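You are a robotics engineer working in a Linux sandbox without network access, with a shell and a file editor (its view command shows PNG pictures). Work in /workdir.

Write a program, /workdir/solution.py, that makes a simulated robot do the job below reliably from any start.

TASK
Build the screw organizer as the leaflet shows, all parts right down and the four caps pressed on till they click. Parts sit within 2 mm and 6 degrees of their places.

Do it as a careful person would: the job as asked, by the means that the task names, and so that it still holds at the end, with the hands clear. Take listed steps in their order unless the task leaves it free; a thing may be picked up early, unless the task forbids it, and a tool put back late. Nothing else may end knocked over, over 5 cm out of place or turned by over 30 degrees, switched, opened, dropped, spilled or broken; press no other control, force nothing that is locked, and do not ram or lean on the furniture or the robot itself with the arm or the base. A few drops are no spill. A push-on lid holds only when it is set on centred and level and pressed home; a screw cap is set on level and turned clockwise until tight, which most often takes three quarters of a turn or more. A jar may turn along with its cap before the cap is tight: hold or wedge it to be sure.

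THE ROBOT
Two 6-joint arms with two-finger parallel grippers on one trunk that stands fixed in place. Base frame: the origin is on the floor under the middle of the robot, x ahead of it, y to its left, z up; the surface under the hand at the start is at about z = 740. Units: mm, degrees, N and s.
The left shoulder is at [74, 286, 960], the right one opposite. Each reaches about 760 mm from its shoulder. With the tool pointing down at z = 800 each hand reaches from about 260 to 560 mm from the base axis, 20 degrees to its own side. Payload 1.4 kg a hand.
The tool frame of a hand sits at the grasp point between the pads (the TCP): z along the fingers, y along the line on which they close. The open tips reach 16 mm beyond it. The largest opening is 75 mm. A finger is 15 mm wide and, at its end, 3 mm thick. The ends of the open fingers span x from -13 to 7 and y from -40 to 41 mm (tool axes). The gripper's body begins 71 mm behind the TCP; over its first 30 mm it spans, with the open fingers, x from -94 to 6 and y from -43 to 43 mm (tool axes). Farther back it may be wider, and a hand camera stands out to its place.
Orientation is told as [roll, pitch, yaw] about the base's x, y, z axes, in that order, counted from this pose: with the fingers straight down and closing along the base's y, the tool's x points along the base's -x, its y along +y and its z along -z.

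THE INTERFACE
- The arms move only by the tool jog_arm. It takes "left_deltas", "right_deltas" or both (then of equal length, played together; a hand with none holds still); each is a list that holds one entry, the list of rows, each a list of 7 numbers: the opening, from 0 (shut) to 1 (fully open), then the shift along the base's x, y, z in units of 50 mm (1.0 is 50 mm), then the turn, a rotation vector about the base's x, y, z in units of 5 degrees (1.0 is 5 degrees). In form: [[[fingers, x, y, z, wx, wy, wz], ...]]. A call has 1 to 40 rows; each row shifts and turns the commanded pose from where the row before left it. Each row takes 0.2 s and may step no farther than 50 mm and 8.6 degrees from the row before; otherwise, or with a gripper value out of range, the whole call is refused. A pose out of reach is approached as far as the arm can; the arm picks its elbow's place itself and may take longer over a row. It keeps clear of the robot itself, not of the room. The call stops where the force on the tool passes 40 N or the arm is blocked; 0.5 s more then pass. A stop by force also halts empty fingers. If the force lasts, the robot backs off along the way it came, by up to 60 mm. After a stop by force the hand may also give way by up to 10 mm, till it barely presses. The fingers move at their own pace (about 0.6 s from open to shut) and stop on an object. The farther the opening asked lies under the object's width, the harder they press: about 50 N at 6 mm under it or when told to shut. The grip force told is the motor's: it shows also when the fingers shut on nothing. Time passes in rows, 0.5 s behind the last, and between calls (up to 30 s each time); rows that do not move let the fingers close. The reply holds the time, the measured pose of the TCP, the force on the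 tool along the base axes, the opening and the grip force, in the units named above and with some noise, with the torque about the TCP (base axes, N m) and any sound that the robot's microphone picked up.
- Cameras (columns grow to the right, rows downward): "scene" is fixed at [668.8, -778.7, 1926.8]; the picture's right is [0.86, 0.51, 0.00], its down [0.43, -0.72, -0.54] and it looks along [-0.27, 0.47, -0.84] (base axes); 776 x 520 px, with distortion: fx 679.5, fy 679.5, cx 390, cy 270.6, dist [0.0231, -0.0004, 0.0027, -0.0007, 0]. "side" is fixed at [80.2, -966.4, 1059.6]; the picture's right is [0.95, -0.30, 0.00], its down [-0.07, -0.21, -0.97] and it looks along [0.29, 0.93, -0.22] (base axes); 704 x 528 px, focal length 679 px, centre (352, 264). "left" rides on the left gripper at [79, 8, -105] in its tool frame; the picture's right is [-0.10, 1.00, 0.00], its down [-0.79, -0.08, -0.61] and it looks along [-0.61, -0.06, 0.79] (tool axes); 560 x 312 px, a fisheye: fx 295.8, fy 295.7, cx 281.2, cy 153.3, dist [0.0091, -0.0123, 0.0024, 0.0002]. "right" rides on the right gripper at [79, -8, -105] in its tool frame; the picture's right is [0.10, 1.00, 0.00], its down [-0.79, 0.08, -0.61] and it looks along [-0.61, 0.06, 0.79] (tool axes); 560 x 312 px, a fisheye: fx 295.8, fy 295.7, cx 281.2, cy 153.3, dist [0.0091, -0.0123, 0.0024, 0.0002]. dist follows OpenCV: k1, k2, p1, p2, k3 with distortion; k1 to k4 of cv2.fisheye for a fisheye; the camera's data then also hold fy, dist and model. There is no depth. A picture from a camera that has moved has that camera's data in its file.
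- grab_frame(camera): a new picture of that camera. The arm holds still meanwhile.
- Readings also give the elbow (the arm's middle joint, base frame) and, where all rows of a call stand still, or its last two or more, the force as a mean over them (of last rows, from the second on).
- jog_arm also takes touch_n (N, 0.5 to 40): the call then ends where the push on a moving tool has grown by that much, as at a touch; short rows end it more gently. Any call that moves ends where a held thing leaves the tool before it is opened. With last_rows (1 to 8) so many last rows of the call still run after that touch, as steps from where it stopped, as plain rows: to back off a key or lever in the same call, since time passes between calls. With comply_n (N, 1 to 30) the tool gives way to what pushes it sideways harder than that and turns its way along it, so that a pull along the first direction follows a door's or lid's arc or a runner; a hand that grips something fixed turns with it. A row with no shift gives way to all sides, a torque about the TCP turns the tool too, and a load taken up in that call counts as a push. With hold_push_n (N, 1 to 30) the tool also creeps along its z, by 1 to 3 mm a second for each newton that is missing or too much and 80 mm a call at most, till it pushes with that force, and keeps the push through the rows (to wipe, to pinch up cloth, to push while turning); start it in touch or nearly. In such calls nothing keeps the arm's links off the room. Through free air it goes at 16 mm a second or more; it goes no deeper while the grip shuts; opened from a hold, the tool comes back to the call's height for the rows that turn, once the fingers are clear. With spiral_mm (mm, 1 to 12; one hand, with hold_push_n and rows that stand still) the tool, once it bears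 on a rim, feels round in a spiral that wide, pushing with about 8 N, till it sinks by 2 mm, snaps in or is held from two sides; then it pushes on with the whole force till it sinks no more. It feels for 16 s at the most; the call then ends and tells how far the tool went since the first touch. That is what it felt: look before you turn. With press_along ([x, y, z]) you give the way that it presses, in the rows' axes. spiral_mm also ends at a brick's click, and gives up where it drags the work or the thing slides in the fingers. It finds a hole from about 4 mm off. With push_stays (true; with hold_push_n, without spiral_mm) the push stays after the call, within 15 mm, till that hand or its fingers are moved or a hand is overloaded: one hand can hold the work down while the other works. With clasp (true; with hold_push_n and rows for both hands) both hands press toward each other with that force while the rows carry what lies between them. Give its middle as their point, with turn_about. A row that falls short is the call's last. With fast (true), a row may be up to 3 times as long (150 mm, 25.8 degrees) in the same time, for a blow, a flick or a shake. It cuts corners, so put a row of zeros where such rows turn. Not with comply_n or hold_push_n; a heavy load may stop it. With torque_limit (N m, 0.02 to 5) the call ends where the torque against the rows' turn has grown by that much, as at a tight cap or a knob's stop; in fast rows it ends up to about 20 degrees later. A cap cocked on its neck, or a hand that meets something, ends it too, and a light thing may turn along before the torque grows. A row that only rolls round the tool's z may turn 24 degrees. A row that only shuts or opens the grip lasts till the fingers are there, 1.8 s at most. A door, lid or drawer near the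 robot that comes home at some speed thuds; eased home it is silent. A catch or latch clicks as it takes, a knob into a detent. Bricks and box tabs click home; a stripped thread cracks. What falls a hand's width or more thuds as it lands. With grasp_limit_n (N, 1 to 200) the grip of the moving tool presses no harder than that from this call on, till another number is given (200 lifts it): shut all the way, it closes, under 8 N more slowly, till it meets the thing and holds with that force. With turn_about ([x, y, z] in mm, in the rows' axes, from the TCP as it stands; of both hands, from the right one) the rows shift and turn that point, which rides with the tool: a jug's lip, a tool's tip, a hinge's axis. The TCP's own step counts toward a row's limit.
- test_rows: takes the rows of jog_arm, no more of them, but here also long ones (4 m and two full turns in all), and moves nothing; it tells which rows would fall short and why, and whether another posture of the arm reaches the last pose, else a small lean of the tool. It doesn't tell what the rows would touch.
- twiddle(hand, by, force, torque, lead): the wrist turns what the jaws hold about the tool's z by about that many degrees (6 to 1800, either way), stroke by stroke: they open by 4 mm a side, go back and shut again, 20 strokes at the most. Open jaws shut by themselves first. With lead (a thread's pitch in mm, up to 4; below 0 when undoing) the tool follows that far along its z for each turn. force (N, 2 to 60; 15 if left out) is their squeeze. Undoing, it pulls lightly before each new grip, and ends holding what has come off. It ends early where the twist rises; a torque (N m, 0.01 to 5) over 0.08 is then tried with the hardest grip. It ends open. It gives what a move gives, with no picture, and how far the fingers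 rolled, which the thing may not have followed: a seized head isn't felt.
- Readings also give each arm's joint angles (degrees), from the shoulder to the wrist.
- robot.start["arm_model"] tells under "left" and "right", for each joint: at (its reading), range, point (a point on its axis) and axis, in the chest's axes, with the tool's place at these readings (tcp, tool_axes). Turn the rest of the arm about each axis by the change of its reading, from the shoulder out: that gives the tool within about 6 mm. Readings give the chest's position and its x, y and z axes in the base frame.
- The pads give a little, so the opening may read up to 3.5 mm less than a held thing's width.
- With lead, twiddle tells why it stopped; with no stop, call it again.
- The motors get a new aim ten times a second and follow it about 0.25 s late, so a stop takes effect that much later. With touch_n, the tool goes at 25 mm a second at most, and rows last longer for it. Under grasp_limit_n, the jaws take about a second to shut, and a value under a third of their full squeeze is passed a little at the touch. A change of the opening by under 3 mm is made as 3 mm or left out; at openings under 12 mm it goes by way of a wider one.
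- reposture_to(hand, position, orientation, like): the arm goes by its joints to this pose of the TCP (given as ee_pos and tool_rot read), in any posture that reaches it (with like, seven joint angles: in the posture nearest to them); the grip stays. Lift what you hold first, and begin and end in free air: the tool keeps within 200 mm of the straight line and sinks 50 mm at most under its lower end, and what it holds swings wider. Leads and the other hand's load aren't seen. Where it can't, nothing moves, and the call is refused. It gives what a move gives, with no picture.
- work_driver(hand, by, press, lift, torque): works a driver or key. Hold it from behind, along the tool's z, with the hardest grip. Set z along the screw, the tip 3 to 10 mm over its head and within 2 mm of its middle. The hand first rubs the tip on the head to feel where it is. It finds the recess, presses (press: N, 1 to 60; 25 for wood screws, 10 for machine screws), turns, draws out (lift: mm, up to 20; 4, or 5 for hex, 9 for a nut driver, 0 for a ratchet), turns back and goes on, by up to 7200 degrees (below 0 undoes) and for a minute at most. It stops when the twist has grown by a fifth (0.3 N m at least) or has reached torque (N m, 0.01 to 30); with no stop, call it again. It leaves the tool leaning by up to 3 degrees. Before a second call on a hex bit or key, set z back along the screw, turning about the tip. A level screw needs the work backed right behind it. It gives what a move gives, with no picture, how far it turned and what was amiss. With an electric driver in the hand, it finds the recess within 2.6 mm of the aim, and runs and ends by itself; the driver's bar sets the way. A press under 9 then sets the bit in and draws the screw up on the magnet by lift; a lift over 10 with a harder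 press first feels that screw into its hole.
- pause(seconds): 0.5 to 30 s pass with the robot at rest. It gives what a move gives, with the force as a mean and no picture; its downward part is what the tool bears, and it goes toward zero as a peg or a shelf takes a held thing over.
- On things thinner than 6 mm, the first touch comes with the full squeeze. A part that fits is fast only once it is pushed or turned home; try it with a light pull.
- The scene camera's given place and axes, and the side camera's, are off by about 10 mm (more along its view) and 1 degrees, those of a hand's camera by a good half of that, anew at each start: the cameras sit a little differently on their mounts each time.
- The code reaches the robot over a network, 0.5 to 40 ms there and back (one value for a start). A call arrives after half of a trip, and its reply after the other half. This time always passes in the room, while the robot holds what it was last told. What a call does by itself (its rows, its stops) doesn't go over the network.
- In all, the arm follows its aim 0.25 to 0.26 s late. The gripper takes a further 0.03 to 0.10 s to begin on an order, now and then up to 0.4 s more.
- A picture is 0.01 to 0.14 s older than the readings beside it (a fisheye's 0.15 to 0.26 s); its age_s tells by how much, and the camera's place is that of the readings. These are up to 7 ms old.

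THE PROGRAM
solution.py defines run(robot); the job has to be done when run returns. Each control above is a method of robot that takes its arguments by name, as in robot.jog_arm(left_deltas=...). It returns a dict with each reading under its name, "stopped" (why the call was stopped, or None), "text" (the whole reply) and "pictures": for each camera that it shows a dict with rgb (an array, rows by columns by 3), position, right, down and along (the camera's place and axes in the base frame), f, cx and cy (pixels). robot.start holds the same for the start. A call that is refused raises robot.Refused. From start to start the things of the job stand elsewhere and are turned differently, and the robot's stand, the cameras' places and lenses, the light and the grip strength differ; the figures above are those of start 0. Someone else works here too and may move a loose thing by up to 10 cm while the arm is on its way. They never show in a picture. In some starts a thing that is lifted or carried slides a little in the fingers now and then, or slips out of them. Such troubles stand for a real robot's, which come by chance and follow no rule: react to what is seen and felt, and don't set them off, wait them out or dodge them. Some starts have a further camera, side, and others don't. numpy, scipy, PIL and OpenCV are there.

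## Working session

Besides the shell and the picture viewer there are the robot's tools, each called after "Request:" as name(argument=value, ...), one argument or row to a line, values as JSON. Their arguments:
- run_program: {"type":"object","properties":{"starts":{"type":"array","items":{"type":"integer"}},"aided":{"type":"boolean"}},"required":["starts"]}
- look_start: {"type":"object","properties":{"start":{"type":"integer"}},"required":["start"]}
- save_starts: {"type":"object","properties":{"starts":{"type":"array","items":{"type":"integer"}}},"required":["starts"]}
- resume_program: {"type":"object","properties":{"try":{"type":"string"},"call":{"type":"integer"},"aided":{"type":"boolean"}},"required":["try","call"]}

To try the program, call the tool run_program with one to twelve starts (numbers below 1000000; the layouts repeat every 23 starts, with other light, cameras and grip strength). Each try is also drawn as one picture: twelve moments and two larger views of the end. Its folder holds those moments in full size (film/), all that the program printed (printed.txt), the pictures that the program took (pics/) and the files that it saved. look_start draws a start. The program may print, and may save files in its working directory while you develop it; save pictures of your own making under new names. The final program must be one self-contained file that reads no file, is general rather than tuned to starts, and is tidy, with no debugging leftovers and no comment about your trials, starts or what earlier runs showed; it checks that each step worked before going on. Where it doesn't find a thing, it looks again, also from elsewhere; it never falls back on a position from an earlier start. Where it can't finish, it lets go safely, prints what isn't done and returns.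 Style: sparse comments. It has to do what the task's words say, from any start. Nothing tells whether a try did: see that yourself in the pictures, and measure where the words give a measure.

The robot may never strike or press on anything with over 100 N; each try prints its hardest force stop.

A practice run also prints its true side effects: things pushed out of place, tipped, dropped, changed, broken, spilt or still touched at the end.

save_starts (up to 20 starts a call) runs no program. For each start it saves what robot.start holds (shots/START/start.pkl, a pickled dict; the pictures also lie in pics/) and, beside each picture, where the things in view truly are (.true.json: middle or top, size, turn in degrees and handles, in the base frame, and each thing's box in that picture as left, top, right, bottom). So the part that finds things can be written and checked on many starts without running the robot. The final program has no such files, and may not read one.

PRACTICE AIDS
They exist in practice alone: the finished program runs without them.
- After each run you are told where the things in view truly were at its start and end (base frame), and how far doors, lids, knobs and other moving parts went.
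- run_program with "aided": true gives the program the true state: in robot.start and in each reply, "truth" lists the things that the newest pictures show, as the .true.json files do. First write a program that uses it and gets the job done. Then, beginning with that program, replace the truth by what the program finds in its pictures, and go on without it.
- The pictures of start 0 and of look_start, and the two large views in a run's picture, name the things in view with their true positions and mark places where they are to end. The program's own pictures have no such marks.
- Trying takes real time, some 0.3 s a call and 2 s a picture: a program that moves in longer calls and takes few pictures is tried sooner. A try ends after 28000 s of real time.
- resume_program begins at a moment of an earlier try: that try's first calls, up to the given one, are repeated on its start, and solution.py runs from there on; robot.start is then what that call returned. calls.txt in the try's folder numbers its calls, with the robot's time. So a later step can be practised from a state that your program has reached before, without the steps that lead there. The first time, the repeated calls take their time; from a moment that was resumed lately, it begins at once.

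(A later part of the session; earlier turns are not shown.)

```bash
cd /workdir; cat dev/full.py; cat build.py; cat summ.py
```

```text
import os, traceback
def save_state(b, robot, name):
    sc=b.scene
    def site(s,kind):
        return None if s is None else [k for k,t in enumerate(kind.sites+kind.stores) if t is s][0]
    st=dict(parts=[(p.T,site(p.site,p.kind),p.held,p.fails,p.certain,p.home,p.clicks_before) for p in sc.parts],mounts=sc.mounts,slid=sc.slid,start=robot.start,
            job=None if b.part is None else (sc.parts.index(b.part),site(b.site,b.part.kind)),
            arms=[(dict(x=a.model.x,P=a.model.P,kit=a.model.kit),{k:v for k,v in vars(a).items() if k not in('robot','chain','lens','model','part','other')},
                   None if a.part is None else sc.parts.index(a.part)) for a in sc.arms], n=robot.n)
    pickle.dump(st,open(name,'wb'))
def load_state(b, st):
    sc=b.scene; sc.mounts=st['mounts']; sc.slid=st['slid']
    for p,(T,k,p.held,p.fails,p.certain,p.home,p.clicks_before) in zip(sc.parts,st['parts']):
        p.T=T; p.site=None if k is None else (p.kind.sites+kind.stores)[k]
    if st['job']: b.part=sc.parts[st['job'][0]]; b.site=(b.part.kind.sites+kind.stores)[st['job'][1]]
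    for a,(m,d,k) in zip(sc.arms,st['arms']):
        vars(a.model).update(m); vars(a).update(d); a.part=None if k is None else sc.parts[k]
def run(robot):
    robot=Logged(robot); st=None
    if RESUME:
        st=pickle.load(open(RESUME,'rb')); robot.start=st['start']; robot.n=st['n']
    b=Builder(robot); t0=_time.time(); robot.deadline=t0+60*MINUTES
    seq=PLANS.get(int(os.getcwd().split('start')[-1].split('_')[0])) if 'start' in os.getcwd() else globals().get('SEQ')
    if seq:
        full=b.open_sites; seq=[(ORDER['plxwsc'.index(g[0])],[int(c) for c in g[1:]]) for g in seq.split()]
        def staged(kind):
            for k,idx in seq:
                left=[s for s in full(k) if any(s is k.sites[i] for i in idx)]
                if left: return left if k is kind else []
            return []
        b.open_sites=staged
    def mark(word):
        save_state(b,robot,'state%d.pkl'%robot.n)
        note('===',word,sum(p.home for p in b.scene.parts),'call',robot.n,'t',getattr(robot,'t',0),'real %.0f cpu %.0f'%(_time.time()-t0,_time.process_time()))
    step=b.step
    def logged_step():
        mark('step'); return step()
    b.step=logged_step
    try:
        if st: load_state(b,st)
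        b.build(); b.withdraw()
    except TimeUp: note('time is up')
    except Exception: note(traceback.format_exc()); print(traceback.format_exc()[-300:])
    finally:
        mark('end'); print('home',sum(p.home for p in b.scene.parts)); robot.dump()
import sys,glob
src=''.join(open(f).read() for f in sorted(glob.glob('/workdir/src/*.py')))
opts=dict(RESUME=None,STEPS=60,MINUTES=70,PLANS={})
for extra in sys.argv[1:]:
    if ':' in extra:
        k,v=extra.split(':')
        for s in k.split(','): opts['PLANS'][int(s)]=v
    elif '=' in extra: k,v=extra.split('='); opts[k]=int(v) if v.isdigit() else '/workdir/runs/'+v
    else: src+='\n\n'+open(f'/workdir/dev/{extra}.py').read()
src+='\n'+''.join(f'{k}={v!r}\n' for k,v in opts.items())
open('/workdir/solution.py','w').write(src)
compile(src,'solution.py','exec'); print(len(src.splitlines()),'lines')
import sys,re,glob
for d in sorted(glob.glob('runs/%s*'%sys.argv[1])):
    L=open(d+'/dev.txt').read().split('\n'); print('##',d)
    steps=[]; cur=None
    for l in L:
        if l.startswith('==='): cur=[l]; steps.append(cur)
        elif cur: cur.append(l)
    for st in steps:
        h=st[0].split(); txt='\n'.join(st)
        kind=re.findall(r'^holds (\D+)[-\d.]+ (.*)',txt,re.M)
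        arms=''.join(a[0] for a in re.findall(r"'(left|right)'",kind[0][1])) if kind else ''
        dips=' '.join('%s:%s'%(r,s) for r,s in re.findall(r'DIP \D+(\d) \d felt \S+ seen (\S+)',txt))
        pr=' '.join('%s>%s%s'%(f,s,'!' if c=='True' else '') for f,s,c in re.findall(r'PRESS (\d+) felt \S+ seen (\S+) \[.*\] (\w+)',txt))
        fin=' '.join(re.findall(r'FINAL \[(.*)\]',txt)); fin=' '.join('%.1f'%float(x) for x in fin.split())
        tr='; '.join(re.findall(r'TROUBLE (.*)',txt)+re.findall(r'^\S*(?:Error|Trouble).*',txt,re.M))
        short=len(sys.argv)>2 and not tr and dips.count(':')<5 and h[1]!='end'
        if not short: print(h[2],'c'+h[4],'t%.0f'%float(h[6]),'r'+h[8],(kind[0][0].strip() if kind else ''),arms,'T%d'%txt.count('  trim'),'D',dips,'P',pr,'F',fin,tr[:150])
```

```bash
cd /workdir; sed -i "s/n=robot.n)$/n=robot.n,more=(b.hauls,b.done_before))/; s/    sc=b.scene; sc.mounts=st\['mounts'\]; sc.slid=st\['slid'\]/&; b.hauls,b.done_before=st.get('more',(0,0))/; s/p.kind.sites+kind.stores/p.kind.sites+p.kind.stores/; s/b.part.kind.sites+kind.stores/b.part.kind.sites+b.part.kind.stores/" dev/full.py; grep -n "more\|stores" dev/full.py; python build.py log full MINUTES=110 && python lint.py && cp solution.py runs/sol021.py; cp -r src old/src_run021; (python t41.py 17 22 10 19 6 > t41_a.txt 2>&1 &) ; (python t41.py 15 20 16 18 11 14 21 > t41_b.txt 2>&1 &)
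```

```text
5:        return None if s is None else [k for k,t in enumerate(kind.sites+kind.stores) if t is s][0]
9:                   None if a.part is None else sc.parts.index(a.part)) for a in sc.arms], n=robot.n,more=(b.hauls,b.done_before))
12:    sc=b.scene; sc.mounts=st['mounts']; sc.slid=st['slid']; b.hauls,b.done_before=st.get('more',(0,0))
14:        p.T=T; p.site=None if k is None else (p.kind.sites+p.kind.stores)[k]
15:    if st['job']: b.part=sc.parts[st['job'][0]]; b.site=(b.part.kind.sites+b.part.kind.stores)[st['job'][1]]
2866 lines
unused STEPS
attrs never stored ['G', 'HALF', 'SPOTS', 'equations', 'flush', 'format_exc', 'getcwd', 'grab_frame', 'jog_arm', 'neighbors', 'onward', 'process_time', 'reposture_to', 'setter', 'simplices', 'suppress', 'time', 'widths']
attrs never read ['flat', 't']
```

Request:
run_program(
  starts=[116,117,118,119,122,125,127,130,132,134,135,137],
)

```text
start 116: the program ran to its end; ended at 779 s after 412 calls; force stops 0; side effects: none; picture: runs/021_start116/film.png
truly, at the start (base frame, mm): corner post middle [335.0, 280.0, 775.0], turned -55.0 degrees; corner post middle [318.0, 218.0, 775.0], turned -136.0 degrees; corner post middle [674.0, 363.0, 775.0], turned -144.0 degrees; corner post middle [633.0, 208.0, 775.0], turned 93.0 degrees; long wall middle [582.0, 340.0, 778.0], turned -90.0 degrees; long wall middle [524.0, 340.0, 778.0], turned -90.0 degrees; short wall middle [466.0, 340.0, 778.0], turned -90.0 degrees; short wall middle [408.0, 340.0, 778.0], turned -90.0 degrees; long divider middle [524.0, -280.0, 777.0], turned -90.0 degrees; cross divider middle [408.0, -280.0, 775.0], turned -90.0 degrees; long divider middle [582.0, -280.0, 777.0], turned -90.0 degrees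; cross divider middle [466.0, -280.0, 775.0], turned -90.0 degrees; post cap middle [330.0, -171.0, 751.0], turned 134.0 degrees; post cap middle [467.0, -167.0, 760.0], turned -118.0 degrees; post cap middle [524.0, -138.0, 762.0], turned -90.0 degrees; post cap middle [636.0, -101.0, 751.0], turned 52.0 degrees
truly, at the end (base frame, mm): corner post middle [193.0, -41.0, 768.0], turned -85.0 degrees; corner post middle [390.0, -25.0, 801.0], turned -175.0 degrees; corner post middle [397.0, -165.0, 807.0], turned 95.0 degrees; corner post middle [205.0, -181.0, 770.0], turned 5.0 degrees; long wall middle [582.0, 340.0, 778.0], turned -90.0 degrees; long wall middle [524.0, 340.0, 778.0], turned -90.0 degrees; short wall middle [466.0, 340.0, 778.0], turned -90.0 degrees; short wall middle [408.0, 340.0, 778.0], turned -90.0 degrees; long divider middle [523.0, -280.0, 777.0], turned -90.0 degrees; cross divider middle [407.0, -283.0, 775.0], turned -90.0 degrees; long divider middle [581.0, -280.0, 777.0], turned -90.0 degrees; cross divider middle [465.0, -280.0, 775.0], turned -90.0 degrees; post cap middle [417.0, -204.0, 760.0], turned 60.0 degrees; post cap middle [467.0, -167.0, 760.0], turned -118.0 degrees; post cap middle [523.0, -138.0, 762.0], turned -90.0 degrees; post cap middle [636.0, -101.0, 751.0], turned 52.0 degrees
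Trying again: the left arm was stopped: stopped in row 4 (left hand): the arm was blocked; the commanded pose is now the measured one
Trying again: the left arm was held up
Trying again: the left arm was stopped: stopped in row 27 (left hand): the held thing left the tool; the commanded pose is now the measured one
Trying again: the right arm was held up
Trying again: the right arm was held up
Trying again: the left arm was held up
Trying again: the left arm was held up
Trying again: the right arm was held up
Trying again: the right arm was held up
Trying again: the right arm was held up
home 4

start 117: the program ran to its end; ended at 1207 s after 840 calls; force stops 0; side effects: none; picture: runs/021_start117/film.png
truly, at the start (base frame, mm): corner post middle [312.0, 330.0, 775.0], turned -35.0 degrees; corner post middle [281.0, 403.0, 752.0], turned 86.0 degrees; corner post middle [584.0, 404.0, 775.0], turned -62.0 degrees; corner post middle [580.0, 222.0, 775.0], turned 31.0 degrees; long wall middle [532.0, 340.0, 778.0], turned -90.0 degrees; long wall middle [474.0, 340.0, 778.0], turned -90.0 degrees; short wall middle [416.0, 340.0, 778.0], turned -90.0 degrees; short wall middle [358.0, 340.0, 778.0], turned -90.0 degrees; long divider middle [474.0, -280.0, 777.0], turned -90.0 degrees; cross divider middle [358.0, -280.0, 775.0], turned -90.0 degrees; long divider middle [532.0, -280.0, 777.0], turned -90.0 degrees; cross divider middle [416.0, -280.0, 775.0], turned -90.0 degrees; post cap middle [302.0, -153.0, 751.0], turned 97.0 degrees; post cap middle [386.0, -171.0, 760.0], turned -178.0 degrees; post cap middle [474.0, -138.0, 762.0], turned -90.0 degrees; post cap middle [581.0, -110.0, 751.0], turned -32.0 degrees
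truly, at the end (base frame, mm): corner post middle [375.0, 130.0, 790.0], turned -91.0 degrees; corner post middle [515.0, -70.0, 790.0], turned 90.0 degrees; corner post middle [515.0, 130.0, 790.0], turned -180.0 degrees; corner post middle [375.0, -70.0, 790.0], turned 0.0 degrees; long wall middle [515.0, 30.0, 796.0], turned 90.0 degrees; long wall middle [375.0, 30.0, 796.0], turned 90.0 degrees; short wall middle [445.0, 130.0, 796.0], turned -180.0 degrees; short wall middle [445.0, -70.0, 796.0], turned -180.0 degrees; long divider middle [422.0, 30.0, 791.0], turned -90.0 degrees; cross divider middle [445.0, 62.0, 793.0], turned 180.0 degrees; long divider middle [467.0, 29.0, 791.0], turned -90.0 degrees; cross divider middle [445.0, -4.0, 793.0], turned 180.0 degrees; post cap middle [515.0, 130.0, 828.0], turned 154.0 degrees; post cap middle [515.0, -70.0, 828.0], turned 35.0 degrees; post cap middle [375.0, -70.0, 828.0], turned -66.0 degrees; post cap middle [375.0, 130.0, 828.0], turned 30.0 degrees
Trying again: the cap is not seen in the hand
Trying again: the cap is not seen in the hand
Trying again: no way to a place where the hands can meet
Trying again: no way to a place where the hands can meet
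home 16

start 118: the program ran to its end; ended at 1414 s after 1005 calls; force stops 0; side effects: none; picture: runs/021_start118/film.png
truly, at the start (base frame, mm): corner post middle [305.0, 175.0, 775.0], turned -76.0 degrees; corner post middle [280.0, -198.0, 752.0], turned 92.0 degrees; corner post middle [474.0, 98.0, 785.0], turned -90.0 degrees; corner post middle [623.0, 225.0, 775.0], turned 164.0 degrees; long wall middle [532.0, 240.0, 778.0], turned -90.0 degrees; long wall middle [474.0, 240.0, 778.0], turned -90.0 degrees; short wall middle [416.0, 240.0, 778.0], turned -90.0 degrees; short wall middle [358.0, 240.0, 778.0], turned -90.0 degrees; long divider middle [474.0, -380.0, 777.0], turned -90.0 degrees; cross divider middle [358.0, -380.0, 775.0], turned -90.0 degrees; long divider middle [532.0, -380.0, 777.0], turned -90.0 degrees; cross divider middle [416.0, -380.0, 775.0], turned -90.0 degrees; post cap middle [273.0, -271.0, 751.0], turned -148.0 degrees; post cap middle [408.0, -215.0, 760.0], turned 67.0 degrees; post cap middle [474.0, -238.0, 762.0], turned -90.0 degrees; post cap middle [532.0, -238.0, 762.0], turned -90.0 degrees
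truly, at the end (base frame, mm): corner post middle [515.0, -170.0, 790.0], turned 90.0 degrees; corner post middle [375.0, -170.0, 790.0], turned 0.0 degrees; corner post middle [375.0, 30.0, 790.0], turned -91.0 degrees; corner post middle [515.0, 30.0, 790.0], turned 180.0 degrees; long wall middle [515.0, -70.0, 796.0], turned -90.0 degrees; long wall middle [375.0, -71.0, 796.0], turned -90.0 degrees; short wall middle [445.0, 30.0, 796.0], turned 0.0 degrees; short wall middle [445.0, -171.0, 796.0], turned -180.0 degrees; long divider middle [422.0, -70.0, 791.0], turned 90.0 degrees; cross divider middle [444.0, -103.0, 793.0], turned 0.0 degrees; long divider middle [467.0, -70.0, 791.0], turned 90.0 degrees; cross divider middle [444.0, -37.0, 793.0], turned 0.0 degrees; post cap middle [515.0, 30.0, 828.0], turned 163.0 degrees; post cap middle [515.0, -170.0, 828.0], turned 52.0 degrees; post cap middle [375.0, 30.0, 828.0], turned 139.0 degrees; post cap middle [375.0, -170.0, 828.0], turned 102.0 degrees
Trying again: the right arm was stopped: stopped in row 7 (right hand): the held thing left the tool; the commanded pose is now the measured one
Trying again: the long wall is held up
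Trying again: the long wall is held up
Trying again: the long wall has slid in the hand
home 16

start 119: the program ran to its end; ended at 2237 s after 1138 calls; force stops 0; side effects: none; picture: runs/021_start119/film.png
truly, at the start (base frame, mm): corner post middle [338.0, 320.0, 775.0], turned -65.0 degrees; corner post middle [352.0, 206.0, 775.0], turned -60.0 degrees; corner post middle [670.0, 218.0, 752.0], turned 93.0 degrees; corner post middle [647.0, 275.0, 775.0], turned 43.0 degrees; long wall middle [582.0, 340.0, 778.0], turned -90.0 degrees; long wall middle [524.0, 340.0, 778.0], turned -90.0 degrees; short wall middle [466.0, 340.0, 778.0], turned -90.0 degrees; short wall middle [408.0, 340.0, 778.0], turned -90.0 degrees; long divider middle [524.0, -280.0, 777.0], turned -90.0 degrees; cross divider middle [408.0, -280.0, 775.0], turned -90.0 degrees; long divider middle [582.0, -280.0, 777.0], turned -90.0 degrees; cross divider middle [466.0, -280.0, 775.0], turned -90.0 degrees; post cap middle [363.0, -202.0, 751.0], turned 139.0 degrees; post cap middle [470.0, -182.0, 760.0], turned -104.0 degrees; post cap middle [524.0, -138.0, 762.0], turned -90.0 degrees; post cap middle [633.0, -106.0, 751.0], turned -135.0 degrees
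truly, at the end (base frame, mm): corner post middle [417.0, 106.0, 801.0], turned 180.0 degrees; corner post middle [534.0, 130.0, 790.0], turned -180.0 degrees; corner post middle [535.0, -70.0, 790.0], turned 90.0 degrees; corner post middle [394.0, -70.0, 790.0], turned 0.0 degrees; long wall middle [535.0, 30.0, 796.0], turned 90.0 degrees; long wall middle [388.0, 32.0, 796.0], turned 94.0 degrees; short wall middle [464.0, 129.0, 796.0], turned -179.0 degrees; short wall middle [465.0, -70.0, 796.0], turned -180.0 degrees; long divider middle [487.0, 29.0, 791.0], turned -90.0 degrees; cross divider middle [465.0, -4.0, 793.0], turned 180.0 degrees; long divider middle [443.0, 29.0, 791.0], turned -90.0 degrees; cross divider middle [465.0, 62.0, 793.0], turned -180.0 degrees; post cap middle [534.0, 130.0, 828.0], turned 97.0 degrees; post cap middle [535.0, -70.0, 828.0], turned -133.0 degrees; post cap middle [394.0, -70.0, 828.0], turned -66.0 degrees; post cap middle [435.0, 99.0, 834.0], turned -158.0 degrees
Trying again: the long wall has slid in the hand
Trying again: the cap is not seen in the hand
Trying again: the cap is not seen in the hand
Trying again: the right arm was stopped: stopped in row 5 (right hand): the arm was blocked; the commanded pose is now the measured one
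Trying again: the cap is not seen in the hand
Trying again: the right arm was stopped: stopped in row 6 (right hand): the held thing left the tool; the commanded pose is now the measured one
Trying again: the left arm was held up
Trying again: the corner post is not in its place
Trying again: no corner post is found
home 14

start 122: the program ran to its end; ended at 1623 s after 1129 calls; force stops 0; side effects: none; picture: runs/021_start122/film.png
truly, at the start (base frame, mm): corner post middle [411.0, -270.0, 775.0], turned -50.0 degrees; corner post middle [376.0, -317.0, 775.0], turned -169.0 degrees; corner post middle [718.0, 123.0, 775.0], turned 177.0 degrees; corner post middle [678.0, 43.0, 775.0], turned 84.0 degrees; long wall middle [632.0, 90.0, 778.0], turned -90.0 degrees; long wall middle [574.0, 90.0, 778.0], turned -90.0 degrees; short wall middle [516.0, 90.0, 778.0], turned -90.0 degrees; short wall middle [458.0, 90.0, 778.0], turned -90.0 degrees; long divider middle [574.0, -530.0, 777.0], turned -90.0 degrees; cross divider middle [458.0, -530.0, 775.0], turned -90.0 degrees; long divider middle [632.0, -530.0, 777.0], turned -90.0 degrees; cross divider middle [516.0, -530.0, 775.0], turned -90.0 degrees; post cap middle [458.0, -388.0, 762.0], turned -90.0 degrees; post cap middle [516.0, -388.0, 762.0], turned -90.0 degrees; post cap middle [574.0, -388.0, 762.0], turned -90.0 degrees; post cap middle [670.0, -321.0, 751.0], turned 174.0 degrees
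truly, at the end (base frame, mm): corner post middle [425.0, -121.0, 790.0], turned -91.0 degrees; corner post middle [565.0, -322.0, 790.0], turned 90.0 degrees; corner post middle [424.0, -321.0, 790.0], turned 0.0 degrees; corner post middle [566.0, -122.0, 790.0], turned 180.0 degrees; long wall middle [565.0, -222.0, 796.0], turned 90.0 degrees; long wall middle [425.0, -221.0, 796.0], turned -90.0 degrees; short wall middle [495.0, -122.0, 796.0], turned -180.0 degrees; short wall middle [494.0, -321.0, 796.0], turned 180.0 degrees; long divider middle [517.0, -222.0, 791.0], turned 90.0 degrees; cross divider middle [494.0, -255.0, 793.0], turned 0.0 degrees; long divider middle [472.0, -221.0, 791.0], turned 90.0 degrees; cross divider middle [495.0, -188.0, 793.0], turned 0.0 degrees; post cap middle [566.0, -122.0, 828.0], turned -130.0 degrees; post cap middle [425.0, -121.0, 828.0], turned 106.0 degrees; post cap middle [424.0, -321.0, 828.0], turned -72.0 degrees; post cap middle [565.0, -322.0, 828.0], turned -36.0 degrees
Trying again: the right arm was stopped: stopped in row 4 (right hand): the arm was blocked; the commanded pose is now the measured one
Trying again: the right arm was stopped: stopped in row 3 (right hand): the held thing left the tool; the commanded pose is now the measured one
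Trying again: the kit is not where it was
Trying again: the kit is not where it was
home 16

start 125: the program ran to its end; ended at 1439 s after 1007 calls; force stops 0; side effects: none; picture: runs/021_start125/film.png
truly, at the start (base frame, mm): corner post middle [401.0, -246.0, 775.0], turned -129.0 degrees; corner post middle [398.0, 144.0, 775.0], turned 155.0 degrees; corner post middle [669.0, 42.0, 775.0], turned -163.0 degrees; corner post middle [716.0, 18.0, 775.0], turned -154.0 degrees; long wall middle [632.0, 90.0, 778.0], turned -90.0 degrees; long wall middle [574.0, 90.0, 778.0], turned -90.0 degrees; short wall middle [516.0, 90.0, 778.0], turned -90.0 degrees; short wall middle [458.0, 90.0, 778.0], turned -90.0 degrees; long divider middle [574.0, -530.0, 777.0], turned -90.0 degrees; cross divider middle [458.0, -530.0, 775.0], turned -90.0 degrees; long divider middle [632.0, -530.0, 777.0], turned -90.0 degrees; cross divider middle [516.0, -530.0, 775.0], turned -90.0 degrees; post cap middle [409.0, -436.0, 751.0], turned 87.0 degrees; post cap middle [516.0, -388.0, 762.0], turned -90.0 degrees; post cap middle [574.0, -388.0, 762.0], turned -90.0 degrees; post cap middle [678.0, -367.0, 751.0], turned 172.0 degrees
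truly, at the end (base frame, mm): corner post middle [426.0, -321.0, 790.0], turned -2.0 degrees; corner post middle [566.0, -325.0, 790.0], turned 88.0 degrees; corner post middle [432.0, -121.0, 790.0], turned -92.0 degrees; corner post middle [572.0, -125.0, 790.0], turned 178.0 degrees; long wall middle [569.0, -225.0, 796.0], turned 88.0 degrees; long wall middle [429.0, -221.0, 796.0], turned -92.0 degrees; short wall middle [502.0, -123.0, 796.0], turned 179.0 degrees; short wall middle [496.0, -323.0, 796.0], turned 178.0 degrees; long divider middle [521.0, -223.0, 791.0], turned 88.0 degrees; cross divider middle [497.0, -255.0, 793.0], turned -1.0 degrees; long divider middle [476.0, -222.0, 791.0], turned 88.0 degrees; cross divider middle [499.0, -189.0, 793.0], turned -1.0 degrees; post cap middle [572.0, -125.0, 828.0], turned -145.0 degrees; post cap middle [566.0, -325.0, 828.0], turned 109.0 degrees; post cap middle [426.0, -321.0, 828.0], turned -88.0 degrees; post cap middle [432.0, -121.0, 828.0], turned 63.0 degrees
Trying again: no way to a place where the hands can meet
Trying again: no way to a place where the hands can meet
Trying again: no way to a place where the hands can meet
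Trying again: the corner post is not seen in the hand
Trying again: the right arm was stopped: stopped in row 4 (right hand): the arm was blocked; the commanded pose is now the measured one
Trying again: the kit is not where it was
home 16

start 127: the program ran to its end; ended at 1280 s after 962 calls; force stops 0; side effects: none; picture: runs/021_start127/film.png
truly, at the start (base frame, mm): corner post middle [321.0, 373.0, 775.0], turned -78.0 degrees; corner post middle [328.0, 160.0, 752.0], turned 15.0 degrees; corner post middle [634.0, 213.0, 775.0], turned 131.0 degrees; corner post middle [638.0, 266.0, 775.0], turned -71.0 degrees; long wall middle [582.0, 340.0, 778.0], turned -90.0 degrees; long wall middle [524.0, 340.0, 778.0], turned -90.0 degrees; short wall middle [466.0, 340.0, 778.0], turned -90.0 degrees; short wall middle [408.0, 340.0, 778.0], turned -90.0 degrees; long divider middle [524.0, -280.0, 777.0], turned -90.0 degrees; cross divider middle [408.0, -280.0, 775.0], turned -90.0 degrees; long divider middle [582.0, -280.0, 777.0], turned -90.0 degrees; cross divider middle [466.0, -280.0, 775.0], turned -90.0 degrees; post cap middle [357.0, -73.0, 751.0], turned 39.0 degrees; post cap middle [466.0, -138.0, 762.0], turned -90.0 degrees; post cap middle [524.0, -138.0, 762.0], turned -90.0 degrees; post cap middle [642.0, -63.0, 751.0], turned 146.0 degrees
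truly, at the end (base frame, mm): corner post middle [536.0, 130.0, 790.0], turned -179.0 degrees; corner post middle [399.0, -72.0, 790.0], turned 1.0 degrees; corner post middle [540.0, -70.0, 790.0], turned 91.0 degrees; corner post middle [396.0, 128.0, 790.0], turned -89.0 degrees; long wall middle [538.0, 30.0, 796.0], turned 91.0 degrees; long wall middle [398.0, 27.0, 796.0], turned -89.0 degrees; short wall middle [469.0, -71.0, 796.0], turned -179.0 degrees; short wall middle [467.0, 128.0, 796.0], turned -179.0 degrees; long divider middle [491.0, 29.0, 791.0], turned -89.0 degrees; cross divider middle [469.0, -4.0, 793.0], turned -178.0 degrees; long divider middle [446.0, 28.0, 791.0], turned -89.0 degrees; cross divider middle [468.0, 62.0, 793.0], turned -178.0 degrees; post cap middle [540.0, -70.0, 828.0], turned 48.0 degrees; post cap middle [399.0, -72.0, 828.0], turned -135.0 degrees; post cap middle [396.0, 128.0, 828.0], turned -9.0 degrees; post cap middle [536.0, 130.0, 828.0], turned -95.0 degrees
Trying again: the short wall has slid in the hand
home 16

start 130: the program ran to its end; ended at 1561 s after 1266 calls; force stops 0; side effects: og long is still touched; picture: runs/021_start130/film.png
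truly, at the start (base frame, mm): corner post middle [632.0, -25.0, 756.0], turned 28.0 degrees; corner post middle [324.0, 147.0, 775.0], turned -41.0 degrees; corner post middle [655.0, 332.0, 775.0], turned -31.0 degrees; corner post middle [630.0, 246.0, 775.0], turned -125.0 degrees; long wall middle [582.0, 340.0, 778.0], turned -90.0 degrees; long wall middle [524.0, 340.0, 778.0], turned -90.0 degrees; short wall middle [466.0, 340.0, 778.0], turned -90.0 degrees; short wall middle [408.0, 340.0, 778.0], turned -90.0 degrees; long divider middle [524.0, -280.0, 777.0], turned -90.0 degrees; cross divider middle [408.0, -280.0, 775.0], turned -90.0 degrees; long divider middle [582.0, -280.0, 777.0], turned -90.0 degrees; cross divider middle [466.0, -280.0, 775.0], turned -90.0 degrees; post cap middle [353.0, -184.0, 751.0], turned -121.0 degrees; post cap middle [466.0, -138.0, 762.0], turned -90.0 degrees; post cap middle [524.0, -138.0, 762.0], turned -90.0 degrees; post cap middle [652.0, -78.0, 755.0], turned 168.0 degrees
truly, at the end (base frame, mm): corner post middle [536.0, 135.0, 797.0], turned -178.0 degrees; corner post middle [542.0, -65.0, 791.0], turned 92.0 degrees; corner post middle [402.0, -70.0, 791.0], turned 2.0 degrees; corner post middle [396.0, 130.0, 797.0], turned -88.0 degrees; long wall middle [546.0, 342.0, 778.0], turned -89.0 degrees; long wall middle [488.0, 340.0, 778.0], turned -89.0 degrees; short wall middle [430.0, 339.0, 778.0], turned -89.0 degrees; short wall middle [372.0, 337.0, 778.0], turned -89.0 degrees; long divider middle [492.0, 33.0, 799.0], turned 92.0 degrees; cross divider middle [387.0, -283.0, 775.0], turned -89.0 degrees; long divider middle [564.0, -278.0, 777.0], turned -88.0 degrees; cross divider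 middle [448.0, -281.0, 775.0], turned -89.0 degrees; post cap middle [561.0, -137.0, 762.0], turned -68.0 degrees; post cap middle [444.0, -139.0, 762.0], turned -88.0 degrees; post cap middle [502.0, -138.0, 762.0], turned -89.0 degrees; post cap middle [386.0, -141.0, 762.0], turned -162.0 degrees
Trying again: no way to a place where the hands can meet
Trying again: the left arm was stopped: stopped in row 4 (left hand): the arm was blocked; the commanded pose is now the measured one
Trying again: the left arm was stopped: stopped in row 4 (left hand): the held thing left the tool; the commanded pose is now the measured one
Trying again: the long divider does not go in
Trying again: the long divider does not go in
Trying again: the long divider does not go in
Trying again: the long divider does not go in
home 4

start 132: the program ran to its end; ended at 611 s after 208 calls; force stops 0; side effects: none; picture: runs/021_start132/film.png
truly, at the start (base frame, mm): corner post middle [339.0, 204.0, 761.0], turned -114.0 degrees; corner post middle [207.0, 302.0, 752.0], turned -93.0 degrees; corner post middle [572.0, 263.0, 775.0], turned -77.0 degrees; corner post middle [519.0, 177.0, 775.0], turned 162.0 degrees; long wall middle [482.0, 290.0, 778.0], turned -90.0 degrees; long wall middle [424.0, 290.0, 778.0], turned -90.0 degrees; short wall middle [366.0, 290.0, 778.0], turned -90.0 degrees; short wall middle [308.0, 291.0, 778.0], turned -90.0 degrees; long divider middle [424.0, -330.0, 777.0], turned -90.0 degrees; cross divider middle [308.0, -330.0, 775.0], turned -90.0 degrees; long divider middle [482.0, -330.0, 777.0], turned -90.0 degrees; cross divider middle [366.0, -330.0, 775.0], turned -90.0 degrees; post cap middle [224.0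, -259.0, 751.0], turned 149.0 degrees; post cap middle [366.0, -188.0, 762.0], turned -90.0 degrees; post cap middle [424.0, -188.0, 762.0], turned -90.0 degrees; post cap middle [531.0, -165.0, 751.0], turned 152.0 degrees
truly, at the end (base frame, mm): corner post middle [325.0, -120.0, 790.0], turned 0.0 degrees; corner post middle [207.0, 302.0, 752.0], turned -93.0 degrees; corner post middle [465.0, 80.0, 790.0], turned 179.0 degrees; corner post middle [325.0, 80.0, 790.0], turned -90.0 degrees; long wall middle [482.0, 290.0, 778.0], turned -90.0 degrees; long wall middle [424.0, 290.0, 778.0], turned -90.0 degrees; short wall middle [366.0, 290.0, 778.0], turned -90.0 degrees; short wall middle [308.0, 291.0, 778.0], turned -91.0 degrees; long divider middle [424.0, -330.0, 777.0], turned -90.0 degrees; cross divider middle [308.0, -330.0, 775.0], turned -90.0 degrees; long divider middle [482.0, -330.0, 777.0], turned -90.0 degrees; cross divider middle [366.0, -330.0, 775.0], turned -90.0 degrees; post cap middle [224.0, -259.0, 751.0], turned 149.0 degrees; post cap middle [366.0, -188.0, 762.0], turned -90.0 degrees; post cap middle [424.0, -188.0, 762.0], turned -90.0 degrees; post cap middle [531.0, -165.0, 751.0], turned 152.0 degrees
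Trying again: no grasp takes the corner post to its place
Trying again: no way to a place where the hands can meet
Trying again: no grasp takes the corner post to its place
Trying again: no grasp takes the corner post to its place
Trying again: no grasp takes the corner post to its place
Trying again: no grasp takes the corner post to its place
Trying again: no grasp takes the corner post to its place
Trying again: no grasp takes the corner post to its place
Trying again: no grasp takes the corner post to its place
Trying again: no grasp takes the corner post to its place
Trying again: no grasp takes the corner post to its place
Trying again: no grasp takes the corner post to its place
home 3

start 134: the program ran to its end; ended at 2153 s after 867 calls; force stops 0; side effects: og floor tipped; og floor on the floor; og post on the floor; og post on the floor; og floor is still touched; og post is still touched; picture: runs/021_start134/film.png
truly, at the start (base frame, mm): corner post middle [334.0, 271.0, 775.0], turned -87.0 degrees; corner post middle [431.0, 438.0, 784.0], turned 140.0 degrees; corner post middle [656.0, 324.0, 752.0], turned -93.0 degrees; corner post middle [630.0, 212.0, 775.0], turned 37.0 degrees; long wall middle [582.0, 340.0, 778.0], turned -90.0 degrees; long wall middle [524.0, 340.0, 778.0], turned -90.0 degrees; short wall middle [466.0, 340.0, 778.0], turned -90.0 degrees; short wall middle [408.0, 340.0, 778.0], turned -90.0 degrees; long divider middle [524.0, -280.0, 777.0], turned -90.0 degrees; cross divider middle [408.0, -280.0, 775.0], turned -90.0 degrees; long divider middle [582.0, -280.0, 777.0], turned -90.0 degrees; cross divider middle [466.0, -280.0, 775.0], turned -90.0 degrees; post cap middle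 [351.0, -141.0, 751.0], turned -46.0 degrees; post cap middle [466.0, -138.0, 762.0], turned -90.0 degrees; post cap middle [524.0, -138.0, 762.0], turned -90.0 degrees; post cap middle [627.0, -137.0, 751.0], turned 75.0 degrees
truly, at the end (base frame, mm): long wall middle [558.0, 341.0, 778.0], turned -90.0 degrees; long wall middle [500.0, 341.0, 778.0], turned -90.0 degrees; short wall middle [439.0, 341.0, 778.0], turned -90.0 degrees; short wall middle [384.0, 341.0, 778.0], turned -90.0 degrees; long divider middle [521.0, 26.0, 752.0], turned -90.0 degrees; cross divider middle [388.0, -280.0, 775.0], turned -90.0 degrees; long divider middle [445.0, 27.0, 777.0], turned -90.0 degrees; cross divider middle [444.0, -279.0, 775.0], turned -90.0 degrees; post cap middle [386.0, -138.0, 762.0], turned -81.0 degrees; post cap middle [444.0, -137.0, 762.0], turned -90.0 degrees; post cap middle [502.0, -137.0, 762.0], turned -90.0 degrees; post cap middle [627.0, -137.0, 751.0], turned 75.0 degrees; blue t-shirt middle [562.0, -532.0, 758.0], its own corners (two of the hem, then the upper outer ends) [[412.0, -647.0, 742.0], [495.0, -521.0, 765.0], [445.0, -594.0, 746.0], [324.0, -567.0, 747.0]], the middle of its top edge [426.0, -405.0, 742.0], 25% lying open
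Trying again: the left arm was stopped: stopped in row 4 (left hand): the arm was blocked; the commanded pose is now the measured one
Trying again: the left arm was held up
Trying again: the left arm was stopped: stopped in row 24 (left hand): the held thing left the tool; the commanded pose is now the measured one
Trying again: the right arm was held up
Trying again: the right arm was held up
Trying again: the long divider is not in its place
Trying again: the long divider is not seen in the hand
Trying again: the left arm was held up
Trying again: the long divider is not in its place
Trying again: no long divider is found
home 4

start 135: the program ran to its end; ended at 1405 s after 1190 calls; force stops 0; side effects: og long is still touched; picture: runs/021_start135/film.png
truly, at the start (base frame, mm): corner post middle [370.0, -391.0, 775.0], turned -85.0 degrees; corner post middle [383.0, -265.0, 775.0], turned -46.0 degrees; corner post middle [574.0, -52.0, 785.0], turned -90.0 degrees; corner post middle [687.0, -8.0, 775.0], turned 126.0 degrees; long wall middle [632.0, 90.0, 778.0], turned -90.0 degrees; long wall middle [574.0, 90.0, 778.0], turned -90.0 degrees; short wall middle [516.0, 90.0, 778.0], turned -90.0 degrees; short wall middle [458.0, 90.0, 778.0], turned -90.0 degrees; long divider middle [574.0, -530.0, 777.0], turned -90.0 degrees; cross divider middle [458.0, -530.0, 775.0], turned -90.0 degrees; long divider middle [632.0, -530.0, 777.0], turned -90.0 degrees; cross divider middle [516.0, -530.0, 775.0], turned -90.0 degrees; post cap middle [392.0, -340.0, 751.0], turned -68.0 degrees; post cap middle [487.0, -419.0, 760.0], turned -94.0 degrees; post cap middle [574.0, -388.0, 762.0], turned -90.0 degrees; post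 cap middle [682.0, -302.0, 751.0], turned 27.0 degrees
truly, at the end (base frame, mm): corner post middle [451.0, -331.0, 798.0], turned 4.0 degrees; corner post middle [437.0, -132.0, 798.0], turned -86.0 degrees; corner post middle [577.0, -123.0, 798.0], turned -177.0 degrees; corner post middle [590.0, -322.0, 798.0], turned 93.0 degrees; long wall middle [610.0, 86.0, 778.0], turned -91.0 degrees; long wall middle [552.0, 87.0, 778.0], turned -91.0 degrees; short wall middle [494.0, 89.0, 778.0], turned -91.0 degrees; short wall middle [436.0, 90.0, 778.0], turned -91.0 degrees; long divider middle [541.0, -220.0, 803.0], turned 89.0 degrees; cross divider middle [420.0, -530.0, 775.0], turned -91.0 degrees; long divider middle [594.0, -533.0, 777.0], turned -91.0 degrees; cross divider middle [478.0, -531.0, 775.0], turned -91.0 degrees; post cap middle [484.0, -388.0, 762.0], turned -84.0 degrees; post cap middle [459.0, -417.0, 760.0], turned -106.0 degrees; post cap middle [542.0, -390.0, 762.0], turned -91.0 degrees; post cap middle [426.0, -388.0, 762.0], turned -47.0 degrees
Trying again: the right arm was stopped: stopped in row 4 (right hand): the arm was blocked; the commanded pose is now the measured one
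Trying again: the right arm was stopped: stopped in row 5 (right hand): the held thing left the tool; the commanded pose is now the measured one
Trying again: the long divider is not seen in the hand
Trying again: the long divider has slid in the hand
Trying again: the long divider does not go in
Trying again: the long divider does not go in
Trying again: the long divider does not go in
home 4

start 137: the program ran to its end; ended at 1705 s after 1286 calls; force stops 0; side effects: og button is still touched; picture: runs/021_start137/film.png
truly, at the start (base frame, mm): corner post middle [514.0, 93.0, 784.0], turned 21.0 degrees; corner post middle [391.0, -222.0, 775.0], turned 49.0 degrees; corner post middle [691.0, 183.0, 775.0], turned 69.0 degrees; corner post middle [699.0, 54.0, 752.0], turned 72.0 degrees; long wall middle [632.0, 190.0, 778.0], turned -90.0 degrees; long wall middle [574.0, 190.0, 778.0], turned -90.0 degrees; short wall middle [516.0, 190.0, 778.0], turned -90.0 degrees; short wall middle [458.0, 190.0, 778.0], turned -90.0 degrees; long divider middle [574.0, -430.0, 777.0], turned -90.0 degrees; cross divider middle [458.0, -430.0, 775.0], turned -90.0 degrees; long divider middle [632.0, -430.0, 777.0], turned -90.0 degrees; cross divider middle [516.0, -430.0, 775.0], turned -90.0 degrees; post cap middle [420.0, -271.0, 751.0], turned 125.0 degrees; post cap middle [516.0, -288.0, 762.0], turned -90.0 degrees; post cap middle [574.0, -288.0, 762.0], turned -90.0 degrees; post cap middle [632.0, -288.0, 762.0], turned -90.0 degrees
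truly, at the end (base frame, mm): corner post middle [465.0, -22.0, 790.0], turned -91.0 degrees; corner post middle [605.0, -222.0, 790.0], turned 90.0 degrees; corner post middle [606.0, -22.0, 790.0], turned 180.0 degrees; corner post middle [465.0, -222.0, 790.0], turned 0.0 degrees; long wall middle [465.0, -122.0, 796.0], turned -90.0 degrees; long wall middle [605.0, -122.0, 796.0], turned 90.0 degrees; short wall middle [536.0, -22.0, 796.0], turned 180.0 degrees; short wall middle [535.0, -222.0, 796.0], turned 180.0 degrees; long divider middle [557.0, -121.0, 791.0], turned 90.0 degrees; cross divider middle [535.0, -89.0, 793.0], turned 1.0 degrees; long divider middle [512.0, -122.0, 791.0], turned 90.0 degrees; cross divider middle [534.0, -154.0, 793.0], turned 1.0 degrees; post cap middle [606.0, -223.0, 858.0], turned 133.0 degrees; post cap middle [507.0, -289.0, 762.0], turned -90.0 degrees; post cap middle [565.0, -289.0, 762.0], turned -90.0 degrees; post cap middle [623.0, -289.0, 762.0], turned -90.0 degrees
Trying again: no way to a place where the hands can meet
Trying again: the fingers did not close on the corner post
Trying again: the right arm was stopped: stopped in row 4 (right hand): the arm was blocked; the commanded pose is now the measured one
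Trying again: the right arm was stopped: stopped in row 4 (right hand): the arm was blocked; the commanded pose is now the measured one
Trying again: the long wall does not go in
Trying again: the long wall does not go in
home 12
```

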